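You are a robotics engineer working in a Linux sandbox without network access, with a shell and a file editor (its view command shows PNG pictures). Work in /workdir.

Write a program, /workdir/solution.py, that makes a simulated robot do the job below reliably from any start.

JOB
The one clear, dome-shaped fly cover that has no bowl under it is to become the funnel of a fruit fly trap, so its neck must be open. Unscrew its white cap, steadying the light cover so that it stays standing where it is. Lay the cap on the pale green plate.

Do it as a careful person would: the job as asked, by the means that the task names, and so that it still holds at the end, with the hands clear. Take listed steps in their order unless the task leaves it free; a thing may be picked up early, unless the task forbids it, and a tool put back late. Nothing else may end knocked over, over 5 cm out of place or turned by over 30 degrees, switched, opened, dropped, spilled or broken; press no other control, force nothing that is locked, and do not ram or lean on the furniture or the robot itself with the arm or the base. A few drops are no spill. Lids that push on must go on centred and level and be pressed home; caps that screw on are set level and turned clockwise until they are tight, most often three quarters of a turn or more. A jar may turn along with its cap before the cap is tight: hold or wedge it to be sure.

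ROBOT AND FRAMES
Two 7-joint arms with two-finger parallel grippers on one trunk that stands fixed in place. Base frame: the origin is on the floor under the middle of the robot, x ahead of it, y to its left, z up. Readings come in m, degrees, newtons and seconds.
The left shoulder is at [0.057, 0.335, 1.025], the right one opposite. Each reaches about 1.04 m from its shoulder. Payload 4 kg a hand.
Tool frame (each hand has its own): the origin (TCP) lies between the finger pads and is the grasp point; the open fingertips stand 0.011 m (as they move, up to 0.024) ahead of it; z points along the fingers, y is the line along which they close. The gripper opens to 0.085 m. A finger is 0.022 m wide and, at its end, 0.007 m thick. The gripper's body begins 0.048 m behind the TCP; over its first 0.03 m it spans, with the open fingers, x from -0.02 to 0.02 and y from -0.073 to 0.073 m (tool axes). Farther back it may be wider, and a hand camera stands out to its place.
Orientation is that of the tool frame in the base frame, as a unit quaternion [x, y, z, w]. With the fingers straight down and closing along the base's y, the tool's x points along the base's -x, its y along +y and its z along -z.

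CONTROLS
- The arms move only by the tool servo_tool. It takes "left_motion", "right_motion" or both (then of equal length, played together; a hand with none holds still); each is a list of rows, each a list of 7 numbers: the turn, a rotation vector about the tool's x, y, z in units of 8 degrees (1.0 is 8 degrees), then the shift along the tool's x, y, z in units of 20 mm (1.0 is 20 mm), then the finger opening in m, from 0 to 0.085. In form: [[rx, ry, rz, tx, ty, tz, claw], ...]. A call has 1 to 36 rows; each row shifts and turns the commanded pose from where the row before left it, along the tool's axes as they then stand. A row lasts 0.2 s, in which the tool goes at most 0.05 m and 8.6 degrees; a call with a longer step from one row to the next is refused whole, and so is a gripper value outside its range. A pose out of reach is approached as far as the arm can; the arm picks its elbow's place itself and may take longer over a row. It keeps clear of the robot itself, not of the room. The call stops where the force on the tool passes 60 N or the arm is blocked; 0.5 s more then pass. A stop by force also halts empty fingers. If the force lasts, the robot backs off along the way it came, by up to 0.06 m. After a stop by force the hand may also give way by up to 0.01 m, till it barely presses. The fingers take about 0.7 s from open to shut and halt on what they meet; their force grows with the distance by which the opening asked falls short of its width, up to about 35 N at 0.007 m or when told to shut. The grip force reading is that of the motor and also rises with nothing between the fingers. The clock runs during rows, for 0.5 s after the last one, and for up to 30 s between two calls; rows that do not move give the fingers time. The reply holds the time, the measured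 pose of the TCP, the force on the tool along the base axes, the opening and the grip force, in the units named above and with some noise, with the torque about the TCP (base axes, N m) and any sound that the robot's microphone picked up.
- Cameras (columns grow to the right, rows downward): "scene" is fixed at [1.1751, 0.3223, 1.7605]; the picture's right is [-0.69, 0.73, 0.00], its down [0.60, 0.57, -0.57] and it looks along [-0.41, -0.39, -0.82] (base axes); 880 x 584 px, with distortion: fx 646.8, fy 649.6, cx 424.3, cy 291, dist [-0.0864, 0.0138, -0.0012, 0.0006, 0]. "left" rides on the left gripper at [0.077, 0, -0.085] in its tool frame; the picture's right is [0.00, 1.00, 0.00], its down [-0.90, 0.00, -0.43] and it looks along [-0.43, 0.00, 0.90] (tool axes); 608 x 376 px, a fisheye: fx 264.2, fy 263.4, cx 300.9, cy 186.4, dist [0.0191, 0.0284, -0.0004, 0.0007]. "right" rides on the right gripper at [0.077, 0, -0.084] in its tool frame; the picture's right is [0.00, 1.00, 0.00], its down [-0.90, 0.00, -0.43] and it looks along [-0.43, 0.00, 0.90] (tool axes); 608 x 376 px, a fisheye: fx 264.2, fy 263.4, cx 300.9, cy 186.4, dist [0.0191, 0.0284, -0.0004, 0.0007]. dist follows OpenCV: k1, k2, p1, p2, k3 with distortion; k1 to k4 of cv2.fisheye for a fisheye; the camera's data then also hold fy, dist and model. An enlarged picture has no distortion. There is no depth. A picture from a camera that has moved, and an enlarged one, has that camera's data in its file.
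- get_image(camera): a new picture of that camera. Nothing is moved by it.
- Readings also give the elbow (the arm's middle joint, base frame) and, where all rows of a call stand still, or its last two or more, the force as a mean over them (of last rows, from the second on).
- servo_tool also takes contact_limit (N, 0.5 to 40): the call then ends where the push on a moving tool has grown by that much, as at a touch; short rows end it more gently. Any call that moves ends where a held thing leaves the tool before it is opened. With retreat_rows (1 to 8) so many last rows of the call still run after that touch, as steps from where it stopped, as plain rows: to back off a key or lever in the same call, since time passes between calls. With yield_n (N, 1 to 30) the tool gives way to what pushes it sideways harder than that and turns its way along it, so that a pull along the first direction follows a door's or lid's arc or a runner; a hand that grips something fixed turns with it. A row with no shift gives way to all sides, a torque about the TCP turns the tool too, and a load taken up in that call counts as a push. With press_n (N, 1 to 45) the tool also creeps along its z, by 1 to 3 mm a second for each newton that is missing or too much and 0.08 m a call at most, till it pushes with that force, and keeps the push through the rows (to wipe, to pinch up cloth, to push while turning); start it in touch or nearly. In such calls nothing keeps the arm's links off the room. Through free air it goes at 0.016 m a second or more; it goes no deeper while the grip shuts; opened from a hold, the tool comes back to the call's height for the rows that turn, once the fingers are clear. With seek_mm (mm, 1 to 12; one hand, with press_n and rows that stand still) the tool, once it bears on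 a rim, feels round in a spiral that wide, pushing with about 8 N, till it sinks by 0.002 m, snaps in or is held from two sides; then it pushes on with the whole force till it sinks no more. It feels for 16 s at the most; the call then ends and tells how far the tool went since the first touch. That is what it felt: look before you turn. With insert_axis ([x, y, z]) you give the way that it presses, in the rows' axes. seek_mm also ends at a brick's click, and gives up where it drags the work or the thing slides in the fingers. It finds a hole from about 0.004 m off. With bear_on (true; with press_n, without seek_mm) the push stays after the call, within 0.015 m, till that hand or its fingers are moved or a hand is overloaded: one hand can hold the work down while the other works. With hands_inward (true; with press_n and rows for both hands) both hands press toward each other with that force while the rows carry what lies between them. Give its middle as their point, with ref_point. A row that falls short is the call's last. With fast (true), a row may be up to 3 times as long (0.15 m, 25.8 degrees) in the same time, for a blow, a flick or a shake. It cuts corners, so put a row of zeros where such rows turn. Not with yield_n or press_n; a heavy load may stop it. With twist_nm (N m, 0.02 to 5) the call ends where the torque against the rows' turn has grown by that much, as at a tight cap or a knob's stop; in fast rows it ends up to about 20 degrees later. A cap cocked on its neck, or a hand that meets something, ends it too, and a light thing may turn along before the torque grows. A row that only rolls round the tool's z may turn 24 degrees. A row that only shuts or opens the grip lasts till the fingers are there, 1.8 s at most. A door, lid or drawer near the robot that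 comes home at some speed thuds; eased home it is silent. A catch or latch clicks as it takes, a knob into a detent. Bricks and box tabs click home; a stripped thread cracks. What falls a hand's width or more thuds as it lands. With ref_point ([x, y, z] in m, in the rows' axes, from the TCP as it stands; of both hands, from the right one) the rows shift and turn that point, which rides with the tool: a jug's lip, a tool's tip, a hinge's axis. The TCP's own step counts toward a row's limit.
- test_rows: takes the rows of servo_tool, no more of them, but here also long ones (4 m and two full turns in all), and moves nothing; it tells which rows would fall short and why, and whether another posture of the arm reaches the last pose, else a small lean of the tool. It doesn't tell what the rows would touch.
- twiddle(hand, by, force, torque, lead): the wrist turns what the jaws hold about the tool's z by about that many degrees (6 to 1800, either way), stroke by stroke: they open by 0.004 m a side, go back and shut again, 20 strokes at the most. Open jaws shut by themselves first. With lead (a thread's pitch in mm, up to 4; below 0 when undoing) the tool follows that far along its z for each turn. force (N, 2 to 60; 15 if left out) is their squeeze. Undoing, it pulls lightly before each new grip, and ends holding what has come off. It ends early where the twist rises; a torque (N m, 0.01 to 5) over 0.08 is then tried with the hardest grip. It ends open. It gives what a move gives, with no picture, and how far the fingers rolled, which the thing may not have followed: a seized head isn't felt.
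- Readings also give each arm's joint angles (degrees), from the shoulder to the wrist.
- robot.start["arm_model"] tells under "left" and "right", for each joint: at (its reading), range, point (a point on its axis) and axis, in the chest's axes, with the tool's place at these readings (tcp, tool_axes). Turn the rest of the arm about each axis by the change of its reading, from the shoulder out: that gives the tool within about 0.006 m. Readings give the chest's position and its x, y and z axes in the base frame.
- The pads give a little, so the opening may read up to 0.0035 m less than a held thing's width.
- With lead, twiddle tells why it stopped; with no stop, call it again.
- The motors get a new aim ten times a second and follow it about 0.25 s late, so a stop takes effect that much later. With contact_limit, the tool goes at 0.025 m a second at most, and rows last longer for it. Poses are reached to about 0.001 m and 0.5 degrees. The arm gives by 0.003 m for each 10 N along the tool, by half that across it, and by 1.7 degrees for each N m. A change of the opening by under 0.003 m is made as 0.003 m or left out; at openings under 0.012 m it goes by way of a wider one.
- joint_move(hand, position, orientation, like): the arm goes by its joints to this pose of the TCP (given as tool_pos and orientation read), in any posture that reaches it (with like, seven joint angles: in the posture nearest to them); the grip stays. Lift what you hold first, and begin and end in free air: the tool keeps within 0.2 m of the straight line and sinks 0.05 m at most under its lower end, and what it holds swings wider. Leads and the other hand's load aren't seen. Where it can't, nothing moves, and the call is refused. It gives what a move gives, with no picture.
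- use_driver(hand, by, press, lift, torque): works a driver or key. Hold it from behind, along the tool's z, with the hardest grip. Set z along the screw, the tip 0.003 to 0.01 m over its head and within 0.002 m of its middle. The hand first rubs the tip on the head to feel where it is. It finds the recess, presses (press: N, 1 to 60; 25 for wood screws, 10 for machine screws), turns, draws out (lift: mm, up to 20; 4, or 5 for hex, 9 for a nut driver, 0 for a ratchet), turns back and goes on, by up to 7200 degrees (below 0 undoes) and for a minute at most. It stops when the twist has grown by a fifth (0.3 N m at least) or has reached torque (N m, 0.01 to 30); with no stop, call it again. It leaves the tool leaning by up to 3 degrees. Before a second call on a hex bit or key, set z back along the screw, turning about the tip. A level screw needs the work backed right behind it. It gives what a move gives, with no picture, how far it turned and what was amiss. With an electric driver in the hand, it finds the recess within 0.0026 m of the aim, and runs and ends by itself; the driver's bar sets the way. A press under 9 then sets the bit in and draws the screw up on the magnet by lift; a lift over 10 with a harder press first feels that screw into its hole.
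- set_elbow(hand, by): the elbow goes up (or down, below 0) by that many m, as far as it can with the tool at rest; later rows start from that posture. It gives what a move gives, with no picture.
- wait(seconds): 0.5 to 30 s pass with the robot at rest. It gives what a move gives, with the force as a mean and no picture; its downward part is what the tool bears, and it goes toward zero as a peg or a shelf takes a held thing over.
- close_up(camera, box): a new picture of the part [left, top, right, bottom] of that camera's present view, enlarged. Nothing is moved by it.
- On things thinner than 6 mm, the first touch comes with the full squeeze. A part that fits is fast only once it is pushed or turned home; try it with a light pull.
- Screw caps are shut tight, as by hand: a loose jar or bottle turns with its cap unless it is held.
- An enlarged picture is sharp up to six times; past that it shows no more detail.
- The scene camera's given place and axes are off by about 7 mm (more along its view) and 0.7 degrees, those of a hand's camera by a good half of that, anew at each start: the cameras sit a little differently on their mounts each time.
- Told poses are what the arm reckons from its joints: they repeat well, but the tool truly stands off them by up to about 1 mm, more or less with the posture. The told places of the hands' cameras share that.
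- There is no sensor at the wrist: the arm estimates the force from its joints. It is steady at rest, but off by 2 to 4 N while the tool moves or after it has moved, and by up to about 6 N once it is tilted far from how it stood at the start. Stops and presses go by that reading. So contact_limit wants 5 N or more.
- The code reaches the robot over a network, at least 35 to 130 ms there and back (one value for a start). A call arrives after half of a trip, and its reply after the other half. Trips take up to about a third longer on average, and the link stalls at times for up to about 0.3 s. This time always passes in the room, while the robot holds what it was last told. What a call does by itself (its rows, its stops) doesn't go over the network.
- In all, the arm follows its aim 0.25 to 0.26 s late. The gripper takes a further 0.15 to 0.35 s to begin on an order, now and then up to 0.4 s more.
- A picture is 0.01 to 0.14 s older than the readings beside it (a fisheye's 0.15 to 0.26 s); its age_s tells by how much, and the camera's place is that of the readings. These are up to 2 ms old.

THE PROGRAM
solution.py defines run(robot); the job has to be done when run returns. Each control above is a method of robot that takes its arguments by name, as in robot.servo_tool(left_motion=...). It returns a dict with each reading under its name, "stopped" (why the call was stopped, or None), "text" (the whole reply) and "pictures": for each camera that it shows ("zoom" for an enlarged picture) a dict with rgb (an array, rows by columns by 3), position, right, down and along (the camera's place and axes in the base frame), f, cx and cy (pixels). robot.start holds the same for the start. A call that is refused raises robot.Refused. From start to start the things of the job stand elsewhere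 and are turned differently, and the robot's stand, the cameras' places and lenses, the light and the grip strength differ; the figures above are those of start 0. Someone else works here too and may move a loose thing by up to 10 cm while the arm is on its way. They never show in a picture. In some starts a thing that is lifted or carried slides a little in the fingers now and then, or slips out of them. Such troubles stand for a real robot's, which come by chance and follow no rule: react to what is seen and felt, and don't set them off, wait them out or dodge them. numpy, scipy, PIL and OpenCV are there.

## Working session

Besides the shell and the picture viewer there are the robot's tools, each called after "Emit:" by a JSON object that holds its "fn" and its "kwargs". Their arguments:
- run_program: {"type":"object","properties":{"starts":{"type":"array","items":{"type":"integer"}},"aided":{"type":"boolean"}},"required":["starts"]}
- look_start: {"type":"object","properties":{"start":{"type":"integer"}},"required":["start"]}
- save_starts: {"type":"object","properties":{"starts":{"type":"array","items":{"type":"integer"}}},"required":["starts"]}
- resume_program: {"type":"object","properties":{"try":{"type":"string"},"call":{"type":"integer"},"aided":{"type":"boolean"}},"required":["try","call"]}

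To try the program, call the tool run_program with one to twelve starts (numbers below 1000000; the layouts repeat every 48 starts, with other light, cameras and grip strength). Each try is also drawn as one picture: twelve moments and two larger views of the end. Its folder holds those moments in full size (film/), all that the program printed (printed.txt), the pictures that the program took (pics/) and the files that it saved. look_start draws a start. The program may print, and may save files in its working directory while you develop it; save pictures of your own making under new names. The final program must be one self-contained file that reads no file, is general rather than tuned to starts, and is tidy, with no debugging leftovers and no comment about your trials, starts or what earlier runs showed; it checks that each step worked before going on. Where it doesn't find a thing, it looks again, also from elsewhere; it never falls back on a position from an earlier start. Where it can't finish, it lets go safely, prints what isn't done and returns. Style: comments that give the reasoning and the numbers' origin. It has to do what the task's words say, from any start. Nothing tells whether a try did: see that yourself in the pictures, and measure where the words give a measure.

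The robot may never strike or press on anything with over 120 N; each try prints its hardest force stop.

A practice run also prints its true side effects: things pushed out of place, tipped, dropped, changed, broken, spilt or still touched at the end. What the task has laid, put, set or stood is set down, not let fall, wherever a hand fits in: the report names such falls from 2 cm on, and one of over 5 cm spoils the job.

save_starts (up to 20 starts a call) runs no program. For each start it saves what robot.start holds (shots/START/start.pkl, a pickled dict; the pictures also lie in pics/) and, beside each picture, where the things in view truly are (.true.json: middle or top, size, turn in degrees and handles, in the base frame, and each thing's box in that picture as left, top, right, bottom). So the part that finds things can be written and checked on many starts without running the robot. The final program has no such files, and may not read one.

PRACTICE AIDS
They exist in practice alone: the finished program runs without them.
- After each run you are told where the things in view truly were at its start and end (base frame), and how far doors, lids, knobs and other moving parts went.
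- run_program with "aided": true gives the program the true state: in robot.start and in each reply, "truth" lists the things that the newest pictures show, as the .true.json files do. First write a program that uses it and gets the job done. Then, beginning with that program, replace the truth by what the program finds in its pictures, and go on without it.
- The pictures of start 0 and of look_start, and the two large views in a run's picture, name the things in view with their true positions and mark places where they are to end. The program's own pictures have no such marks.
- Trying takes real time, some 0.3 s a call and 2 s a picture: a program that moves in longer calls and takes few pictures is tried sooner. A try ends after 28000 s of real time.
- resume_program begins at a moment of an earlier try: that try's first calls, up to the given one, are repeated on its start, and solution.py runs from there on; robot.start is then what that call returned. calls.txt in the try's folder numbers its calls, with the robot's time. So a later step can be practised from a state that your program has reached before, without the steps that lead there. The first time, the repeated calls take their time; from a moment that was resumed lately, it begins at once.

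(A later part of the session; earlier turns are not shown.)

```bash
cd /workdir && ls && wc -l src/*.py && cat dev/mk.sh && cat src/a_head.py src/b_vision.py
```

```text
dev
pics
runs
shots
solution.py
src
src_aided
start0
  232 src/a_head.py
  327 src/b_vision.py
  259 src/c_plan.py
   94 src/d_motion.py
  427 src/e_job.py
 1339 total
cat src/a_head.py src/b_vision.py src/c_plan.py src/d_motion.py src/e_job.py "$@" > solution.py
"""Unscrew the cap of the empty fly cover and lay it on the pale green plate.

The cover stands too far off for a grip from straight above, and it is so light
that it creeps away from a finger that presses on its dome. So one hand pinches
its carrying loop while the other turns the cap from the side, stroke by stroke,
and lifts it off. Where that grip doesn't reach the plate, the cap is put on the
table and taken up again with a flatter one.

The work goes in rounds. Each begins with a look at how things stand and ends
with the hands clear, so a cover that was moved or a cap that slipped only costs
one more round, and the last round is the check of the result.

Lengths are in m, angles in degrees. A pose is (TCP position, matrix whose
columns are the tool's axes), both in the base frame.
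"""
from types import SimpleNamespace

import cv2
import numpy as np
from scipy import ndimage
from scipy.optimize import least_squares
from scipy.spatial.distance import cdist
from scipy.spatial.transform import Rotation

# Shapes of the things, measured in rectified pictures. Heights on the cover
# count from the top of its shut cap.
CAP_R, CAP_H = 0.025, 0.017
COLLAR_R, COLLAR_Z = 0.0215, -0.021     # the white ring that shows once the cap is off
COVER_R, COVER_H = 0.077, 0.150
COVER_OUTLINE = np.array([(0, 0), (CAP_R, 0), (CAP_R, -0.029), (0.0275, -0.029),
                          (0.0275, -0.036), (0.046, -0.051), (0.063, -0.062),
                          (0.071, -0.074), (COVER_R, -0.100), (COVER_R, -COVER_H)])
# The loop is a U of 7 mm tube in a plane that rises outward. Half of its middle
# line, as (outward, sideways):
LOOP_HALF = np.array([(0.020, 0.0238), (0.053, 0.0255), (0.059, 0.0245),
                      (0.0636, 0.021), (0.067, 0.016), (0.068, 0.010), (0.068, 0)])
LOOP_R, LOOP_Z, LOOP_SLOPE = 0.0036, -0.0335, 0.135
# Places on that line to pinch it, far enough out for a finger between loop and dome.
LOOP_SPOTS = ((0.050, 0.0253), (0.057, 0.025), (0.0636, 0.021), (0.068, 0.008))
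PLATE_R, PLATE_H = 0.101, 0.022
WELL_R, WELL_H, RIM_R = 0.072, 0.004, 0.092     # its flat middle, and where the slope ends
# The thread: the cap rises 3 mm in the three quarters of a turn that free it.
THREAD_TURN, THREAD_RISE = 270, 0.003
USUAL_TABLE = 0.75      # a dining table's height: the level searched till it has been measured

HANDS = ("left", "right")
CAMERAS = ("scene", *HANDS)
SIDE = {"left": 1, "right": -1}     # sign of y on that hand's side
UP = np.array([0.0, 0.0, 1.0])
FINGER_WIDTH = 0.022
CLEARANCE = 0.015                   # from a passing hand to the cover, whose place may be 1 cm off
# Openings: 6 mm of play on each side of the cap and of the loop's tube.
CAP_OPEN, LOOP_OPEN = 0.062, 0.019
PICK_OPEN = 0.075                   # with no other hand beside it
CAP_SHUT = 0.035                    # over 7 mm short of the cap: the full squeeze
FLAT_DIP = 24                       # the box under the wrist then just clears the table


class Trouble(Exception):
    """A step did not work; the text tells what was seen or felt."""


# ---------------------------------------------------------------- geometry

def unit(v):
    return np.asarray(v, float) / np.linalg.norm(v)


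def heading(azimuth):
    a = np.radians(azimuth)
    return np.stack([np.cos(a), np.sin(a), np.zeros_like(a)], -1)


def azimuth_of(v):
    return np.degrees(np.arctan2(v[1], v[0]))


def level_distance(a, b):
    return np.linalg.norm((a - b)[..., :2], axis=-1)


def at_height(point, z):
    return np.r_[point[:2], z]


def turn(axis, angle):
    return Rotation.from_rotvec(np.radians(angle) * np.asarray(axis, float)).as_matrix()


def facing(azimuth, dip, roll=0):
    """Tool axes: fingers toward the azimuth and dipping; unrolled, the camera is on top."""
    z = np.cos(np.radians(dip)) * heading(azimuth) - np.sin(np.radians(dip)) * UP
    y = heading(azimuth - 90)
    return np.column_stack([np.cross(y, z), y, z]) @ turn(UP, roll)


def backed(pose, back=0.0, up=0.0):
    """The pose drawn back along its fingers and raised."""
    return pose[0] - back * pose[1][:, 2] + up * UP, pose[1]


def loop_points(top, yaw, flat):
    """Points (outward, sideways) of the loop's plane, in the base frame."""
    flat = np.asarray(flat)
    return (top + LOOP_Z * UP + flat[..., :1] * (heading(yaw) + LOOP_SLOPE * UP)
            + flat[..., 1:] * heading(yaw + 90))


def loop_line(count):
    """Evenly spaced (outward, sideways) points along the whole loop."""
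    line = np.vstack([LOOP_HALF, LOOP_HALF[-2::-1] * (1, -1)])
    s = np.r_[0, np.cumsum(np.linalg.norm(np.diff(line, axis=0), axis=1))]
    at = np.linspace(0, s[-1], count)
    return np.column_stack([np.interp(at, s, line[:, 0]), np.interp(at, s, line[:, 1])])


def fingertip(opening):
    """How far the tips stand ahead of the TCP: they swing on links of 57 mm."""
    return np.sqrt(0.0572 ** 2 - (opening / 2 - 0.0055) ** 2) - 0.033


def hand_shape(opening):
    """Balls (x, y, z, radius) in the tool frame that fill the hand's pictured outline."""
    h, tip = opening / 2, fingertip(opening)
    paired = [  # (one end, other end, radius), mirrored in x and in y
        ((0.0075, h + 0.0035, tip - 0.003), (0.0075, h + 0.0035, tip - 0.038), 0.004),     # pad
        ((0, h + 0.008, tip - 0.011), (0, h + 0.008, tip - 0.042), 0.006),                 # finger
        ((0.007, h + 0.023, tip - 0.050), (0.007, 0.057 + h / 5, -0.066 - h / 2), 0.008),  # links
        ((0.012, h + 0.0065, tip - 0.045), (0.012, 0.013, -0.080), 0.008),
        ((0, 0, -0.070), (0, 0.024, -0.085), 0.022)]                                       # palm
    single = [((0, 0, -0.128), (0, 0, -0.310), 0.046),                 # wrist
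              ((0, 0, -0.300), (0, 0, -0.320), 0.062),                 # its bending joint
              ((-0.042, 0, -0.097), (-0.042, 0, -0.110), 0.021),       # box under the wrist
              ((0.055, 0, -0.115), (0.082, 0, -0.100), 0.021),         # camera
              ((0.057, -0.03, -0.153), (0.057, 0.03, -0.153), 0.026)]  # housing behind it
    balls = []
    for parts, mirrors in ((paired, [(1, 1), (1, -1), (-1, 1), (-1, -1)]), (single, [(1, 1)])):
        for a, b, radius in parts:
            count = int(np.linalg.norm(np.subtract(a, b)) / (1.3 * radius)) + 2
            balls += [(x * mx, y * my, z, radius)
                      for x, y, z in np.linspace(a, b, count) for mx, my in mirrors]
    return np.unique(np.round(balls, 5) + 0.0, axis=0)


def placed(shape, pose):
    """A hand's balls in the base frame."""
    return np.column_stack([shape[:, :3] @ pose[1].T + pose[0], shape[:, 3]])


def gap(a, b):
    """Least distance between two sets of balls."""
    return (cdist(a[:, :3], b[:, :3]) - a[:, 3:] - b[:, 3]).min()


def gap_to_dome(balls, top):
    """Least distance from the balls to a cover's body and cap (its loop is left out)."""
    rz = np.column_stack([level_distance(balls[:, :3], top), balls[:, 2] - top[2]])
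    a, ab = COVER_OUTLINE[:-1], np.diff(COVER_OUTLINE, axis=0)
    t = np.clip(((rz[:, None] - a) * ab).sum(-1) / (ab ** 2).sum(-1), 0, 1)
    distance = np.linalg.norm(rz[:, None] - a - t[..., None] * ab, axis=-1).min(1)
    wall = np.interp(-rz[:, 1], -COVER_OUTLINE[1:, 1], COVER_OUTLINE[1:, 0])
    inside = (rz[:, 1] < 0) & (rz[:, 0] < wall)
    return (np.where(inside, -distance, distance) - balls[:, 3]).min()


def gap_to_column(balls, top):
    """The same for the upright cylinder that holds a cover with its loop, however turned."""
    outside = np.maximum([level_distance(balls[:, :3], top) - COVER_R, balls[:, 2] - top[2]], 0)
    return (np.hypot(*outside) - balls[:, 3]).min()


def plate_surface(distance):
    """Height of the plate's top over the table at a distance from its middle, with a margin."""
    return np.interp(distance, (WELL_R, RIM_R, PLATE_R + 0.005, PLATE_R + 0.02),
                     (WELL_H, PLATE_H, PLATE_H, 0))


def gap_to_plate(balls, plate):
    """Least height of the balls over the plate and the table round it."""
    surface = plate[2] + plate_surface(level_distance(balls[:, :3], plate))
    return (balls[:, 2] - balls[:, 3] - surface).min()


class Arm:
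    """One arm's kinematics, from the model that the robot gives at the start."""

    def __init__(self, start, hand):
        model = start["arm_model"][hand]
        chest, origin = np.array(start["chest axes"]).T, np.array(start["chest position"])
        self.at, self.range = np.array(model["at"]), np.array(model["range"])
        self.points = np.array(model["point"]) @ chest.T + origin
        self.axes = [unit(chest @ axis) for axis in model["axis"]]
        self.tool = chest @ model["tcp"] + origin, chest @ np.array(model["tool_axes"]).T
        self.shoulder = np.r_[self.points[0, :2], self.points[1, 2]]
        joints = [self.shoulder, self.points[3], self.points[5], self.tool[0]]
        self.upper, self.fore, self.wrist = np.linalg.norm(np.diff(joints, axis=0), axis=1)

    def forward(self, angles):
        p, axes = self.tool
        for i in reversed(range(7)):
            r = turn(self.axes[i], angles[i] - self.at[i])
            p, axes = self.points[i] + r @ (p - self.points[i]), r @ axes
        return p, axes

    def posture(self, pose):
        """Joint angles for a pose, with the elbow up and the rolling joints near their middle."""
        def misfit(q):
            p, axes = self.forward(q)
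            twist = Rotation.from_matrix(axes @ pose[1].T).as_rotvec()
            return np.r_[p - pose[0], 0.2 * twist, 1e-5 * q[[2, 4, 6]] * (3, 1, 1)]

        fits = [least_squares(misfit, [10, 50, 0, 70, 0, bend, 0], bounds=self.range.T, x_scale=50)
                for bend in (-40, 40)]      # the wrist bent either way
        return min(fits, key=lambda fit: fit.cost).x

    def slack(self, pose):
        """How much farther the arm could stretch; -1 where elbow or wrist would be near an end."""
        to_wrist = pose[0] - self.wrist * pose[1][:, 2] - self.shoulder
        d = np.linalg.norm(to_wrist)
        folded = self.upper * heading(0.0) + self.fore * heading(self.range[3, 1] - 6)
        if d < np.linalg.norm(folded):
            return -1.0
        cos = np.clip((d * d + self.fore ** 2 - self.upper ** 2) / (2 * d * self.fore), -1, 1)
        forearm = turn(unit(np.cross(UP, to_wrist)), np.degrees(np.arccos(cos))) @ to_wrist / d
        if forearm @ pose[1][:, 2] < np.cos(np.radians(self.range[5, 1] - 15)):
            return -1.0
        return self.upper + self.fore - d

    def bearing(self, point):
        return azimuth_of(point - self.shoulder)


# ---------------------------------------------------------------- pictures

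BLACK = 12                      # added before the log, so that grain in the dark makes no edges
DARK = np.log(BLACK + 35)       # the black fingers stay under 35 of 255, white things over it


def project(pic, points):
    """Pixel places of base-frame points, by the lens model that comes with the picture."""
    d = np.asarray(points) - pic["position"]
    x, y, z = d @ pic["right"], d @ pic["down"], d @ pic["along"]
    k = pic.get("dist")
    if pic.get("model") == "fisheye":
        r = np.hypot(x, y) + 1e-12
        t = np.arctan2(r, z)
        t = t * np.polyval([*k[::-1], 1], t * t)
        a, b = x / r * t, y / r * t
    else:
        a, b = x / np.maximum(z, 1e-3), y / np.maximum(z, 1e-3)
        if k is not None:
            r2 = np.minimum(a * a + b * b, 1.5)     # past the corners the polynomial folds back
            g = np.polyval([k[4], k[1], k[0], 1], r2)
            a, b = (a * g + 2 * k[2] * a * b + k[3] * (r2 + 2 * a * a),
                    b * g + 2 * k[3] * a * b + k[2] * (r2 + 2 * b * b))
    return np.stack([pic["cx"] + pic["f"] * a, pic["cy"] + pic.get("fy", pic["f"]) * b], -1)


def in_view(pic, points):
    pixel = project(pic, points)
    return np.all((pixel > 1) & (pixel < np.array(pic["rgb"].shape[1::-1]) - 2), axis=-1)


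def eye_distance(pic, point):
    return np.linalg.norm(point - pic["position"])


def footprint(pic, point):
    """Width of a pixel at a point."""
    return eye_distance(pic, point) / pic["f"]


def shades(pic, points, blur):
    """Log colours at a grid of points. In logs, edges are as strong in shade as in light."""
    middle = points[tuple(np.array(points.shape[:2]) // 2)]
    sigma = max(0.6, blur / footprint(pic, middle))
    image = cv2.GaussianBlur(pic["rgb"].astype(np.float32), (0, 0), sigma)
    pixel = project(pic, points).astype(np.float32)
    colours = cv2.remap(image, pixel, None, cv2.INTER_LINEAR, borderMode=cv2.BORDER_REPLICATE)
    return np.log(colours + BLACK)


def hues(pic, points):
    """Red and blue over green (logs), less those of the cap in that camera; and green itself."""
    r, g, b = np.moveaxis(shades(pic, points, 0.001), -1, 0)
    return r - g - pic["white"][0], b - g - pic["white"][1], g


def is_wood(pic, points):
    """Wood lacks about as much blue as it has red to spare; carpet, cloth and bowls don't."""
    red, blue, _ = hues(pic, points)
    return (red > 0.05) & (-blue > 0.7 * red) & in_view(pic, points)


def circle(centre, radii, count=90):
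    """Level rings round a centre: one row per azimuth, one column per radius."""
    directions = heading(np.arange(count) * 360 / count)
    return centre + directions[:, None] * np.atleast_1d(radii)[:, None]


def edge_field(image):
    """Doubled-angle direction of the edges, length near 1 from a contrast of 3 % a cell on.

    Doubling drops the sign, as a white thing is darker than glare and lighter than wood.
    """
    g = cv2.Sobel(image, -1, 1, 0, scale=0.125) + 1j * cv2.Sobel(image, -1, 0, 1, scale=0.125)
    return (g * g).mean(-1) / ((np.abs(g) ** 2).mean(-1) + 0.015 ** 2)


def level_grid(centre, span, radius):
    """Level grid that holds any circle within the span round a centre; 16 cells to its radius."""
    half = int(16 * span / radius) + 30
    steps = np.arange(-half, half + 1) * radius / 16
    return centre + np.stack([*np.meshgrid(steps, steps), np.zeros((len(steps),) * 2)], -1)


def ring_map(pic, grid):
    """For each cell, the share of a circle round it that runs along edges."""
    cell = np.linalg.norm(grid[0, 1] - grid[0, 0])
    field = edge_field(shades(pic, grid, 0.5 * cell)) * in_view(pic, grid)
    z = np.arange(-19, 20) + 1j * np.arange(-19, 20)[:, None]
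    weight = np.exp(-0.5 * ((np.abs(z) - 16) / 0.8) ** 2)
    kernel = weight / weight.sum() * np.exp(2j * np.angle(z))
    return sum(cv2.filter2D(part(field), -1, part(kernel)) for part in (np.real, np.imag))


def patch_map(pic, grid, brightest):
    """For each cell, how much more of the cap's hue lies within its radius than well outside."""
    red, blue, green = hues(pic, grid)
    like = np.exp(-0.5 * (np.hypot(red, blue) / 0.045) ** 2)    # a third of the way to pale green
    like *= (green > DARK) & (green < brightest) & in_view(pic, grid)
    distance = np.hypot(*np.mgrid[-29:30, -29:30])
    inside, outside = distance < 15, (distance > 23) & (distance < 29)
    return cv2.filter2D(like, -1, inside / inside.sum() - outside / outside.sum())


def peaks(score, grid, span, least):
    """The best ten local maxima within the span round the grid's middle, as (score, place)."""
    near = np.linalg.norm(grid - grid.mean((0, 1)), axis=-1) <= span
    peak = (score == ndimage.maximum_filter(score, 9)) & near & (score > least)
    order = np.argsort(-score[peak])[:10]
    return list(zip(score[peak][order], grid[peak][order]))


def best_first(finds):
    return sorted(finds, key=lambda find: -find.score)


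def fit_ring(pic, centre, radius):
    """Fit a circle to the edges near a guess.

    Returns its centre, its size over the true one, and the share of it that lies on an edge.
    On the side toward the camera the thing's lower parts add edges, so the rough first fit
    leaves that side out.
    """
    size, blur = radius, max(0.008 * radius, 0.6 * footprint(pic, centre))
    away = unit(at_height(centre - pic["position"], 0))
    tolerance = 0.012 * radius + 0.5 * blur
    for band, nearest in ((0.12 * radius, -0.35 * radius), (0.05 * radius, -np.inf)):
        radii = size + np.linspace(-1, 1, 41) * (band + 2 * blur)
        points = circle(centre, radii)
        image = ndimage.gaussian_filter1d(shades(pic, points, blur), 0.7, axis=0, mode="wrap")
        edge = np.linalg.norm(np.gradient(image, radii, axis=1), axis=-1) * blur
        crest = edge == ndimage.maximum_filter1d(edge, 3, axis=1)
        nearness = np.exp(-0.5 * ((radii - size) / band) ** 2)
        best = np.arange(len(edge)), np.argmax(edge * nearness * crest, axis=1)
        found = points[best]
        # An edge counts from a step of 3 %, which the blur spreads to 0.012 a sigma.
        used = (edge[best] > 0.012) & in_view(pic, found) & ((found - centre) @ away > nearest)
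        fit = least_squares(
            lambda c: used * (np.hypot(*(found[:, :2] - c[:2]).T) - c[2]) / tolerance,
            [*centre[:2], size], loss="cauchy", x_scale=radius)
        centre, size = np.r_[fit.x[:2], centre[2]], fit.x[2]
    return centre, size / radius, np.mean(used * (np.abs(fit.fun) < 1.5))


def rings(pic, centre, span, radius, least, least_share=0.65):
    """Level circles of that radius within the span round a centre, best first.

    Edges that only happen to lie so make up 0.6 of a circle at the most.
    """
    grid, found = level_grid(centre, span, radius), []
    for score, guess in peaks(ring_map(pic, grid), grid, span, least):
        place, size, share = fit_ring(pic, guess, radius)
        if share > least_share and abs(size - 1) < 0.12:
            found.append(SimpleNamespace(score=score, place=place, size=size, pic=pic))
    return found


def hidden_by_cap(pic, top, points):
    """Whether the lines of sight to points below the cap pass through it or its collar."""
    eye = pic["position"]
    rays, heights = points - eye, top[2] - np.linspace(0, 0.036, 5)
    crossings = eye + rays[..., None, :] * ((heights - eye[2]) / rays[..., 2:])[..., None]
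    return level_distance(crossings, top).min(-1) < CAP_R + 0.004


def loop_scores(pic, top, yaws):
    """For each yaw, the share of the loop's two edges that is seen; hidden parts count a third.

    The edges are sought in a plane across the line of sight, with points as complex numbers.
    """
    cell = 0.0008
    steps = np.arange(-110, 111) * cell
    centre = top + LOOP_Z * UP
    view = unit(centre - pic["position"])
    across = unit(np.cross(view, UP))
    axes = np.array([across, np.cross(view, across)])
    grid = centre + np.stack(np.meshgrid(steps, steps), -1) @ axes
    field = edge_field(shades(pic, grid, 0.6 * cell)) * in_view(pic, grid)
    tube = np.array([loop_points(top, yaw, loop_line(40)) for yaw in yaws])
    rays = tube - pic["position"]
    scale = eye_distance(pic, centre) / (rays @ view)
    middle = (rays * scale[..., None]) @ axes.T @ (1, 1j)
    normal = 1j * np.gradient(middle, axis=1)
    normal /= np.abs(normal)
    seen = 0
    for side in (1, -1):
        at = (middle + side * LOOP_R * scale * normal - steps[0] * (1 + 1j)) / cell
        edges = ndimage.map_coordinates(field, [at.imag, at.real], order=1)
        seen += np.real(edges * np.conj(normal) ** 2) / 2
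    return np.where(hidden_by_cap(pic, top, tube), 0.33, seen).mean(1)


def covers_in(pic, top, span, shut):
    """Covers, known by their loop and by the round of their cap or, if open, of their collar."""
    radius, z = (CAP_R, 0) if shut else (COLLAR_R, COLLAR_Z)
    found = []
    for cover in rings(pic, top + z * UP, span, radius, 0.5):
        red, blue, green = np.median(hues(pic, circle(cover.place, (0.007, 0.017))), axis=(1, 2))
        white = max(abs(red), abs(blue)) <= 0.13 and green >= DARK      # up to a colour cast
        if shut and not white:
            continue
        cover.place, cover.shut = cover.place - z * UP, shut
        cover.white = np.add(pic["white"], (red, blue))
        cover.loop = loop_scores(pic, cover.place, np.arange(360))
        cover.score += cover.loop.max()
        if cover.loop.max() > 0.45:     # well over what a hidden loop gets
            found.append(cover)
    return best_first(found)


def is_empty(cover):
    """Whether table shows through the cover's wall where a bowl would be."""
    inside = circle(cover.place + (0.03 - COVER_H) * UP, np.linspace(0.01, 0.05, 5))
    seen = ~hidden_by_cap(cover.pic, cover.place, inside)
    wood = is_wood(dict(cover.pic, white=cover.white), inside)[seen]
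    return len(wood) > 50 and wood.mean() > 0.7     # glare on the wall may take the rest


def plates_in(pic, centre, span):
    """Pale green plates; their place is on the table. Hand and glare may hide half of one."""
    found = []
    for plate in rings(pic, centre + PLATE_H * UP, span, PLATE_R, 0.35):
        red, blue, green = hues(pic, circle(plate.place, (0.07, 0.08, 0.09)))
        # Pale green has some 14 % less blue than the cap, and no more red.
        pale = (red < 0.02) & (blue < -0.06) & (blue > -0.3) & (green > DARK)
        if pale.mean() > 0.35:
            plate.place, plate.score = plate.place - PLATE_H * UP, plate.score + pale.mean()
            plate.brightness = np.median(green[pale])
            found.append(plate)
    return best_first(found)


def caps_in(pic, centre, span, brightest=np.inf):
    """Loose caps. Their hue tells them where they lie aslant or upturned and the round is poor."""
    grid, found = level_grid(centre, span, CAP_R), []
    both = ring_map(pic, grid) + patch_map(pic, grid - CAP_H / 2 * UP, brightest)
    for score, guess in peaks(both, grid, span, 0.9):       # either cue alone gives 1 at the most
        place, _, share = fit_ring(pic, guess, CAP_R)
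        found.append(SimpleNamespace(score=score, place=place if share > 0.8 else guess, pic=pic))
    return found


def agreed(finds):
    """The find that the pictures back best, as the nearest camera has it, and their total score."""
    def backers(find):      # the scene camera's errors come to 4 cm on the table
        near = [other for other in finds if level_distance(other.place, find.place) < 0.045]
        return {id(other.pic): other for other in best_first(near)[::-1]}.values()  # one a picture

    def total(group):
        return sum(find.score for find in group)

    group = max(map(backers, finds), key=total, default=[])
    nearest = min(group, key=lambda find: eye_distance(find.pic, find.place), default=None)
    return nearest, total(group)


def reposed(pic, position, rotation):
    """A picture's data with the camera put in another place and turned."""
    axes = {name: rotation @ pic[name] for name in ("right", "down", "along")}
    return dict(pic, position=position, **axes)


class Eyes:
    """Takes pictures, and puts into their data what has been learnt about each camera."""

    def __init__(self, rig):
        self.rig, self.mount = rig, {}
        self.white = dict.fromkeys(CAMERAS, (0.0, 0.0))     # the cap's hue
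        self.error = dict.fromkeys(HANDS, np.zeros(6))      # a mount's shift and turn, tool axes
        for hand in HANDS:
            (p, axes), pic = rig.pose(hand), rig.robot.start["pictures"][hand]
            self.mount[hand] = reposed(pic, (pic["position"] - p) @ axes, axes.T)

    def picture(self, camera, point=None, radius=0.0):
        """A camera's whole view, or a hand camera's enlargement of a ball round a point."""
        robot = self.rig.robot
        if camera == "scene":
            pic = robot.get_image(camera=camera)["pictures"][camera]
            return dict(pic, camera=camera, white=self.white[camera])
        self.rig.settle(camera)     # a picture is a quarter of a second older than its pose
        (p, axes), mount, error = self.rig.pose(camera), self.mount[camera], self.error[camera]
        lens = reposed(mount, p + axes @ mount["position"], axes)
        if point is not None and in_view(lens, point):
            size = np.array(lens["rgb"].shape[1::-1]) - 1
            half = min(lens["f"] * np.arctan(radius / eye_distance(lens, point)), size[1] / 2)
            middle = np.clip(project(lens, point), half, size - half)
            box = np.r_[middle - half, middle + half].astype(int).tolist()
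            pic = robot.close_up(camera=camera, box=box)["pictures"]["zoom"]
        else:
            pic = robot.get_image(camera=camera)["pictures"][camera]
        pic = reposed(pic, pic["position"] + axes @ error[:3], turn(axes @ error[3:], 1))
        return dict(pic, camera=camera, white=self.white[camera], tool_axes=axes)

    def calibrate(self, sights):
        """Fit the cap's top and both cameras' mounts to sights of it; returns the top.

        A mount's error rolls with the hand and the cap doesn't, which tells them apart.
        Across a line of sight the arm's 1 mm counts, along it the cap's size in the picture,
        good to 1 %. The unknowns are the top, the error of that size, and the mounts' errors,
        whose spread is their stated 4 mm and 0.4 degrees, shared among three axes.
        """
        spread = np.r_[0.01, np.tile([0.0025] * 3 + [0.25] * 3, 2)]

        def errors(x):
            return dict(zip(HANDS, x[4:].reshape(2, 6)))

        def misses(x):
            rows = []
            for sight in sights:
                eye, axes, hand = (sight.pic[key] for key in ("position", "tool_axes", "camera"))
                error = errors(x)[hand] - self.error[hand]
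                ray = turn(axes @ error[3:], 1) @ (sight.place - eye) * (1 + x[3]) / sight.size
                miss = eye + axes @ error[:3] + ray - x[:3]
                along = miss @ unit(ray)
                across = miss - along * unit(ray)
                rows.append([*across / 0.0008, along / (0.01 * np.linalg.norm(ray))])
            return np.array(rows)

        fit = least_squares(lambda x: np.r_[misses(x).ravel(), x[3:] / spread],
                            np.r_[sights[0].place, np.zeros(13)],
                            x_scale=np.r_[[0.001] * 3, spread])
        if np.linalg.norm(misses(fit.x)[:, :3], axis=1).max() > 4:      # times the expected miss
            raise Trouble("the views of the cover don't agree")
        self.error = errors(fit.x)
        return fit.x[:3]
```

```bash
cd /workdir && cat src/c_plan.py src/d_motion.py
```

```text
# ---------------------------------------------------------------- planning

def loop_grip(top, yaw, hand, spot, azimuth):
    """Pinch of the loop with the tube 9 mm inside the tips.

    The pads lie in the loop's plane, else they would tilt the cover. The camera goes
    on the hand's own side, away from the other hand.
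    """
    normal = unit(UP - LOOP_SLOPE * heading(yaw))
    z = unit(heading(azimuth) - (heading(azimuth) @ normal) / normal[2] * UP)
    y = -SIDE[hand] * normal
    p = loop_points(top, yaw, spot) - (fingertip(0) - 0.009) * z
    return p, np.column_stack([np.cross(y, z), y, z])


def loop_way(grip):
    """From over the cap's height down beside the cover, then level to the loop."""
    return [backed(grip, 0.05, 0.12), backed(grip, 0.05), backed(grip, 0.025), grip]


def corner_at(point, axes, opening):
    """Pose with the fingertips' lower corners at a point."""
    return point + FINGER_WIDTH / 2 * axes[:, 0] - fingertip(opening) * axes[:, 2], axes


def cap_grip(top, azimuth, dip, jut=0.0):
    """Pose that takes the cap by its sides; by jut the cap stands farther out of the fingers.

    The tips' lower corners end 2 mm over the cap's lower edge: they miss the fixed ring
    below it, and the cap can be set down. The flatter the hand, the farther they go past
    the cap's axis, which keeps 12 mm or more of its height between the pads.
    """
    corner = top + (0.002 - CAP_H) * UP + (0.0003 * (45 - dip) - jut) * heading(azimuth)
    return corner_at(corner, facing(azimuth, dip), 2 * CAP_R)


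def cap_way(grip):
    """Down past the cap, with a halt where the camera sees all of its top between the fingers."""
    return [backed(grip, 0.05, 0.06), backed(grip, 0.01, 0.03), grip]


def within_reach(arm, pose):
    """The pose, shifted level along its fingers' azimuth by the least that brings it in reach."""
    ahead = heading(azimuth_of(pose[1][:, 2]))
    for shift in sorted(np.arange(-0.2, 0.21, 0.01), key=abs):
        if arm.slack((pose[0] + shift * ahead, pose[1])) > 0.006:       # the arm model's error
            return pose[0] + shift * ahead, pose[1]
    return pose


def nearer_hand(arms, point):
    return min(HANDS, key=lambda hand: np.linalg.norm(arms[hand].shoulder - point))


def longest_run(flags):
    """Indices of the longest unbroken row of true flags."""
    labels, count = ndimage.label(flags)
    if not count:
        return np.array([], int)
    return np.flatnonzero(labels == 1 + np.argmax(np.bincount(labels)[1:]))


# Choices are weighed in merit points; a point is worth about a degree of the stroke.

def loop_grips(arm, hand, top, yaw):
    """All grips on the loop that are in reach and clear of the dome, best first."""
    shape, tube, found = hand_shape(LOOP_OPEN), loop_points(top, yaw, loop_line(40)), []
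    spots = [(u, side * v) for u, v in LOOP_SPOTS for side in (1, -1)]
    for swing in range(-15, 71, 5):     # outward from the line from the shoulder
        azimuth = arm.bearing(top) - SIDE[hand] * swing
        for spot in spots:
            way = loop_way(loop_grip(top, yaw, hand, spot, azimuth))
            slack = min(arm.slack(pose) for pose in way)
            x, _, z = ((tube - way[-1][0]) @ way[-1][1]).T
            among_links = np.any((np.abs(x) < 0.024) & (z < -0.008))
            if slack < 0.003 or among_links:
                continue
            room = gap_to_dome(np.vstack([placed(shape, pose) for pose in way[1:]]), top)
            if room > 0.002:
                # Room counts most: 4 points a mm. A far spot has the longest lever on the
                # twist. A wide swing takes the wrist toward the rest of the laid table, an
                # inward one toward the other arm.
                merit = (4000 * min(room, 0.007) + 1000 * min(slack, 0.012) + 500 * np.hypot(*spot)
                         - 0.6 * max(swing - 35, -swing, 0))
                found.append(SimpleNamespace(score=merit, spot=spot, azimuth=azimuth,
                                             balls=placed(shape, way[-1])))
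    return best_first(found)


def free_stroke(sweep, holding):
    """Which of the turning hand's poses, 4 degrees apart, make the stroke; and their least gap.

    The hands keep 7 mm apart, as much as the cover may swing round its pinched loop.
    """
    gaps = np.array([-1 if balls is None else gap(balls, holding) for balls in sweep])
    run = longest_run(gaps > 0.007)
    while len(run) > 14:    # 52 degrees do; drop the end that is tighter or farther out
        ends = [min(gaps[i], 0.02) - 1e-4 * abs(i - len(gaps) // 2) for i in run[[0, -1]]]
        run = run[1:] if ends[0] < ends[1] else run[:-1]
    return run, gaps[run].min(initial=1)


def plan_hands(arms, top, yaw, plate):
    """Choose who holds the loop and how, and the turning hand's dip and stroke; None if no way."""
    shape, plans = hand_shape(CAP_OPEN), []
    for holder, turner in (HANDS, HANDS[::-1]):
        arm = arms[turner]
        azimuths = arm.bearing(top) + np.arange(-44, 45, 4)
        grips = loop_grips(arms[holder], holder, top, yaw)[:30]
        for dip in (FLAT_DIP, 32, 40, 50, 60):
            sweep = []
            for azimuth in azimuths:
                pose = cap_grip(top, azimuth, dip)
                reached = min(arm.slack(pose), arm.slack(backed(pose, 0.04, 0.04))) > 0.004
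                sweep.append(placed(shape, pose) if reached else None)
            # A grip that reaches the plate spares setting the cap down on the way. Else the
            # hand far from the plate should turn, for it finds free table on its own side.
            if can_lay(arms, turner, dip, plate):
                onward = 25
            else:
                onward = -15 if turner == nearer_hand(arms, plate) else 0
            for grip in grips:
                run, room = free_stroke(sweep, grip.balls)
                if len(run) < 6:    # under 20 degrees, the pads' slip would eat much of a stroke
                    continue
                first, last = azimuths[run[[0, -1]]]
                merit = (grip.score + min(last - first, 36) + 0.2 * (last - first)
                         + 1500 * min(room, 0.015) + 0.1 * dip + onward)
                plans.append(SimpleNamespace(score=merit, holder=holder, spot=grip.spot,
                                             azimuth=grip.azimuth, turner=turner, dip=dip,
                                             first=first, last=last))
    return max(plans, key=lambda plan: plan.score, default=None)


def laying_pose(arm, dip, jut, plate, swing=0):
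    """Pose that lays the held cap as near to the plate's middle as the arm reaches, and how near.

    It keeps 2 cm short of the middle, so that the box under the wrist stays outside the rim.
    Up on the rim there is room to flatten the hand by 8 degrees, which gains 7 mm of reach.
    """
    azimuth, shape = arm.bearing(plate) + swing, hand_shape(2 * CAP_R)
    p, axes = cap_grip(CAP_H * UP, 0.0, dip, jut)
    foot = -p @ axes        # the middle of the cap's underside, in the tool frame
    for off in np.arange(0.02, PLATE_R - 0.004, 0.002):
        tilt = np.interp(off, (WELL_R - CAP_R, WELL_R), (0, 8))
        rest = plate_surface(min(off + CAP_R, PLATE_R)) + CAP_R * np.sin(np.radians(tilt))
        axes = facing(azimuth, dip - tilt)
        pose = plate - off * heading(azimuth) + rest * UP - axes @ foot, axes
        pose = backed(pose, up=max(0, 0.001 - gap_to_plate(placed(shape, pose), plate)))
        if arm.slack(pose) > 0.001:
            return pose, off
    return None, np.inf


def laying_place(arm, dip, jut, plate, top):
    """A laying pose that is swung aside till the wrist clears the cover."""
    for swing in sorted(range(-50, 51, 10), key=abs):
        pose = laying_pose(arm, dip, jut, plate, swing)[0]
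        if pose and gap_to_column(placed(hand_shape(PICK_OPEN), pose), top) > CLEARANCE:
            return pose
    raise Trouble("the plate is out of reach")


def jut_for(arm, dip, plate):
    """Only a plate at the very end of the reach is worth a grip with the pads' ends."""
    return float(np.clip(laying_pose(arm, dip, 0, plate)[1] - (PLATE_R - CAP_R), 0, 0.009))


def can_lay(arms, hand, dip, plate):
    """Whether this grip gets the cap into the plate's well, or is the best that there is.

    The hand that is farther from the plate would have to cross the other.
    """
    return hand == nearer_hand(arms, plate) and (
        dip == FLAT_DIP or laying_pose(arms[hand], dip, 0, plate)[1] < WELL_R - CAP_R - 0.01)


def carrying_way(arm, start, goal, top):
    """Poses to over the goal: the cap 2 cm over the plate's rim, or over the cover when near it."""
    shape = hand_shape(2 * CAP_R)
    twist = Rotation.from_matrix(goal[1] @ start[1].T).as_rotvec(degrees=True)

    def passing(share, z):
        p = at_height(start[0] + share * (goal[0] - start[0]), z)
        return within_reach(arm, (p, turn(twist, share) @ start[1]))

    shares = np.linspace(0, 1, int(level_distance(start[0], goal[0]) / 0.03) + 2)
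    under_tcp = 0.023       # how far the cap's underside hangs below the TCP
    height = max(top[2] - COVER_H + PLATE_H + 0.02 + under_tcp, goal[0][2] + 0.016)
    low = [passing(share, height) for share in shares]
    # A little under the goal's own clearance, so that the way can end low.
    near = [gap_to_column(placed(shape, pose), top) < CLEARANCE - 0.001 for pose in low]
    return [passing(share, top[2] + 0.04) if high else pose
            for share, pose, high in zip(shares, low, ndimage.binary_dilation(near))] + low[-1:]


def nudging_way(arm, plate, cap, top):
    """Poses in which the shut fingertips, 4 mm over the rim, push the cap off it into the well.

    They begin 2 cm short of the cap and end just inside the well. Over the rim, the box
    under the wrist allows a dip of 18 degrees.
    """
    toward, axes = unit(at_height(plate - cap, 0)), facing(arm.bearing(cap), 18)
    middle = at_height(cap, plate[2] + PLATE_H + 0.004)
    end = level_distance(plate, cap) - WELL_R + 0.005
    way = [corner_at(middle + along * toward, axes, 0)
           for along in np.arange(-CAP_R - 0.02, end, 0.003)]
    room = gap_to_column(placed(hand_shape(PICK_OPEN), way[0]), top)
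    if arm.slack(way[0]) < 0.005 or room < CLEARANCE:
        raise Trouble("there is no room to push the cap off the plate's rim")
    return [pose for pose in way if arm.slack(pose) > 0.0005]


def table_grip(arm, cap, dip, top, plate, jut=0.0, other=None):
    """Grip on a cap on the table, swung aside to clear cover, plate and other hand; or None."""
    shape = hand_shape(PICK_OPEN)
    for swing in sorted(range(-60, 61, 10), key=abs):
        grip = cap_grip(cap, arm.bearing(cap) + swing, dip, jut)
        way = cap_way(grip) + [backed(grip, 0.05, 0.12), backed(grip, 0, 0.18)]
        balls = np.vstack([placed(shape, pose) for pose in way])
        if (min(arm.slack(pose) for pose in way) > 0.004
                and gap_to_column(balls, top) > CLEARANCE
                and gap_to_plate(balls, plate) > -0.002     # the balls stand that far out
                and (other is None or gap(balls, other) > 0.02)):
            return grip
    return None


def plan_pick(arms, cap, top, plate):
    """Hand and dip that take the cap off the table; best is a flat grip from the plate's side."""
    for hand in sorted(HANDS, key=lambda hand: hand != nearer_hand(arms, plate)):
        for dip in (FLAT_DIP, 40, 60, 80):
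            if table_grip(arms[hand], cap, dip, top, plate):
                return hand, dip
    raise Trouble("no hand gets at the cap where it lies")


def resting_spots(arms, giver, dip, start, top, plate, other=None):
    """Places beside the cover where the giver can leave the cap and a flat grip can take it.

    Gives (place, the giver's pose). The line through cover and plate runs along the
    table, so places near it come first. From 0.15 m on, an open hand clears the dome.
    """
    along, shape = azimuth_of(top - plate), hand_shape(2 * CAP_R)
    taker = arms[nearer_hand(arms, plate)]

    def passes_other(leave):
        return other is None or all(gap(placed(shape, pose), other) > 0.007
                                    for pose in carrying_way(arms[giver], start, leave, top))

    for aside in (0, 180, -15, 15, 165, 195, -30, 30, 150, 210, -50, 50):
        for distance in (0.15, 0.18, 0.22):
            spot = at_height(top + distance * heading(along + aside), plate[2] + CAP_H)
            leave = table_grip(arms[giver], spot, dip, top, plate, other=other)
            if (leave and level_distance(spot, plate) > PLATE_R + 0.08
                    and table_grip(taker, spot, FLAT_DIP, top, plate) and passes_other(leave)):
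                yield spot, leave


# ---------------------------------------------------------------- motion

class Rig:
    """The robot, its last readings, and the pose and opening that each hand was last told."""

    def __init__(self, robot):
        self.robot, self.now = robot, dict(robot.start)
        self.arms = {hand: Arm(robot.start, hand) for hand in HANDS}
        self.told = {hand: self.pose(hand) for hand in HANDS}
        self.opening = dict.fromkeys(HANDS, 0.085)

    def pose(self, hand):
        return (np.array(self.now[hand + "_tool_pos"]),
                Rotation.from_quat(self.now[hand + "_orientation"]).as_matrix())

    def width(self, hand):
        return self.now[hand + "_width"]

    def servo(self, hand, rows, **stops):
        """Play rows, 36 a call; False if they were stopped or fell short."""
        for i in range(0, len(rows), 36):
            motion = {hand + "_motion": np.array(rows[i:i + 36]).tolist()}
            reply = self.robot.servo_tool(**motion, **stops)
            self.now.update(reply)
            if reply["stopped"] or "out of reach" in reply["text"]:
                self.told[hand] = self.pose(hand)
                return False
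        return True

    def move(self, hand, *poses, step=0.035, **stops):
        """Go through the poses in straight lines, a step a row; False if the hand fell short."""
        rows, (p, axes) = [], self.told[hand]
        for goal, goal_axes in poses:
            twist = Rotation.from_matrix(axes.T @ goal_axes).as_rotvec(degrees=True)
            count = int(max(np.linalg.norm(goal - p) / step, np.linalg.norm(twist) / 8)) + 1
            for _ in range(count):      # a row counts in 8 degrees and in 20 mm
                shift = axes.T @ (goal - p) / count
                rows.append([*twist / count / 8, *shift / 0.02, self.opening[hand]])
                axes = axes @ turn(twist / count, 1)
            p = goal
        self.told[hand] = poses[-1]
        return self.servo(hand, rows, **stops)

    def go(self, hand, *poses, **how):
        """A move that has to arrive."""
        if not self.move(hand, *poses, **how):
            raise Trouble(f"the {hand} hand fell short or was stopped")

    def feel(self, hand, *poses):
        """A slow move toward things; it ends at a push well over the reading's error of 4 N."""
        self.go(hand, *poses, step=0.015, contact_limit=10)

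    def grip(self, hand, opening):
        """Drive the fingers to an opening."""
        self.opening[hand] = opening
        self.servo(hand, [[0, 0, 0, 0, 0, 0, opening]])

    def holds(self, hand, radius):
        """Whether the shut fingers have halted on a thing of that radius; the pads give 3.5 mm."""
        return self.opening[hand] in (0, CAP_SHUT) and abs(self.width(hand) - 2 * radius) < 0.004

    def settle(self, hand):
        """Let a free hand come to rest, and count its next move from where it then is."""
        self.now.update(self.robot.wait(seconds=0.5))
        self.told[hand] = self.pose(hand)

    def trim(self, hand):
        """Go the rest of the way where a free hand stands well over the arm's 1 mm off its pose."""
        goal = self.told[hand]
        if np.linalg.norm(self.pose(hand)[0] - goal[0]) > 0.0025:
            self.settle(hand)
            self.go(hand, goal)

    def swing(self, hand, pose, angles=None, halvings=2):
        """Go by the joints, through free air, into a posture that leaves every joint room."""
        arm = self.arms[hand]
        angles = arm.posture(pose) if angles is None else angles
        try:
            self.now.update(self.robot.joint_move(
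                hand=hand, position=pose[0].tolist(), like=angles.tolist(),
                orientation=Rotation.from_matrix(pose[1]).as_quat().tolist()))
        except self.robot.Refused:
            if not halvings:
                raise
            # A way that bulges too far as a whole goes in two halves that meet on its chord.
            halfway = (angles + self.now[hand + "_joint angles"]) / 2
            via = (pose[0] + self.pose(hand)[0]) / 2, arm.forward(halfway)[1]
            self.swing(hand, within_reach(arm, via), halfway, halvings - 1)
            self.swing(hand, pose, angles, halvings - 1)
        self.told[hand] = self.pose(hand)
        if self.now["stopped"]:
            raise Trouble(f"the {hand} arm was stopped")
```

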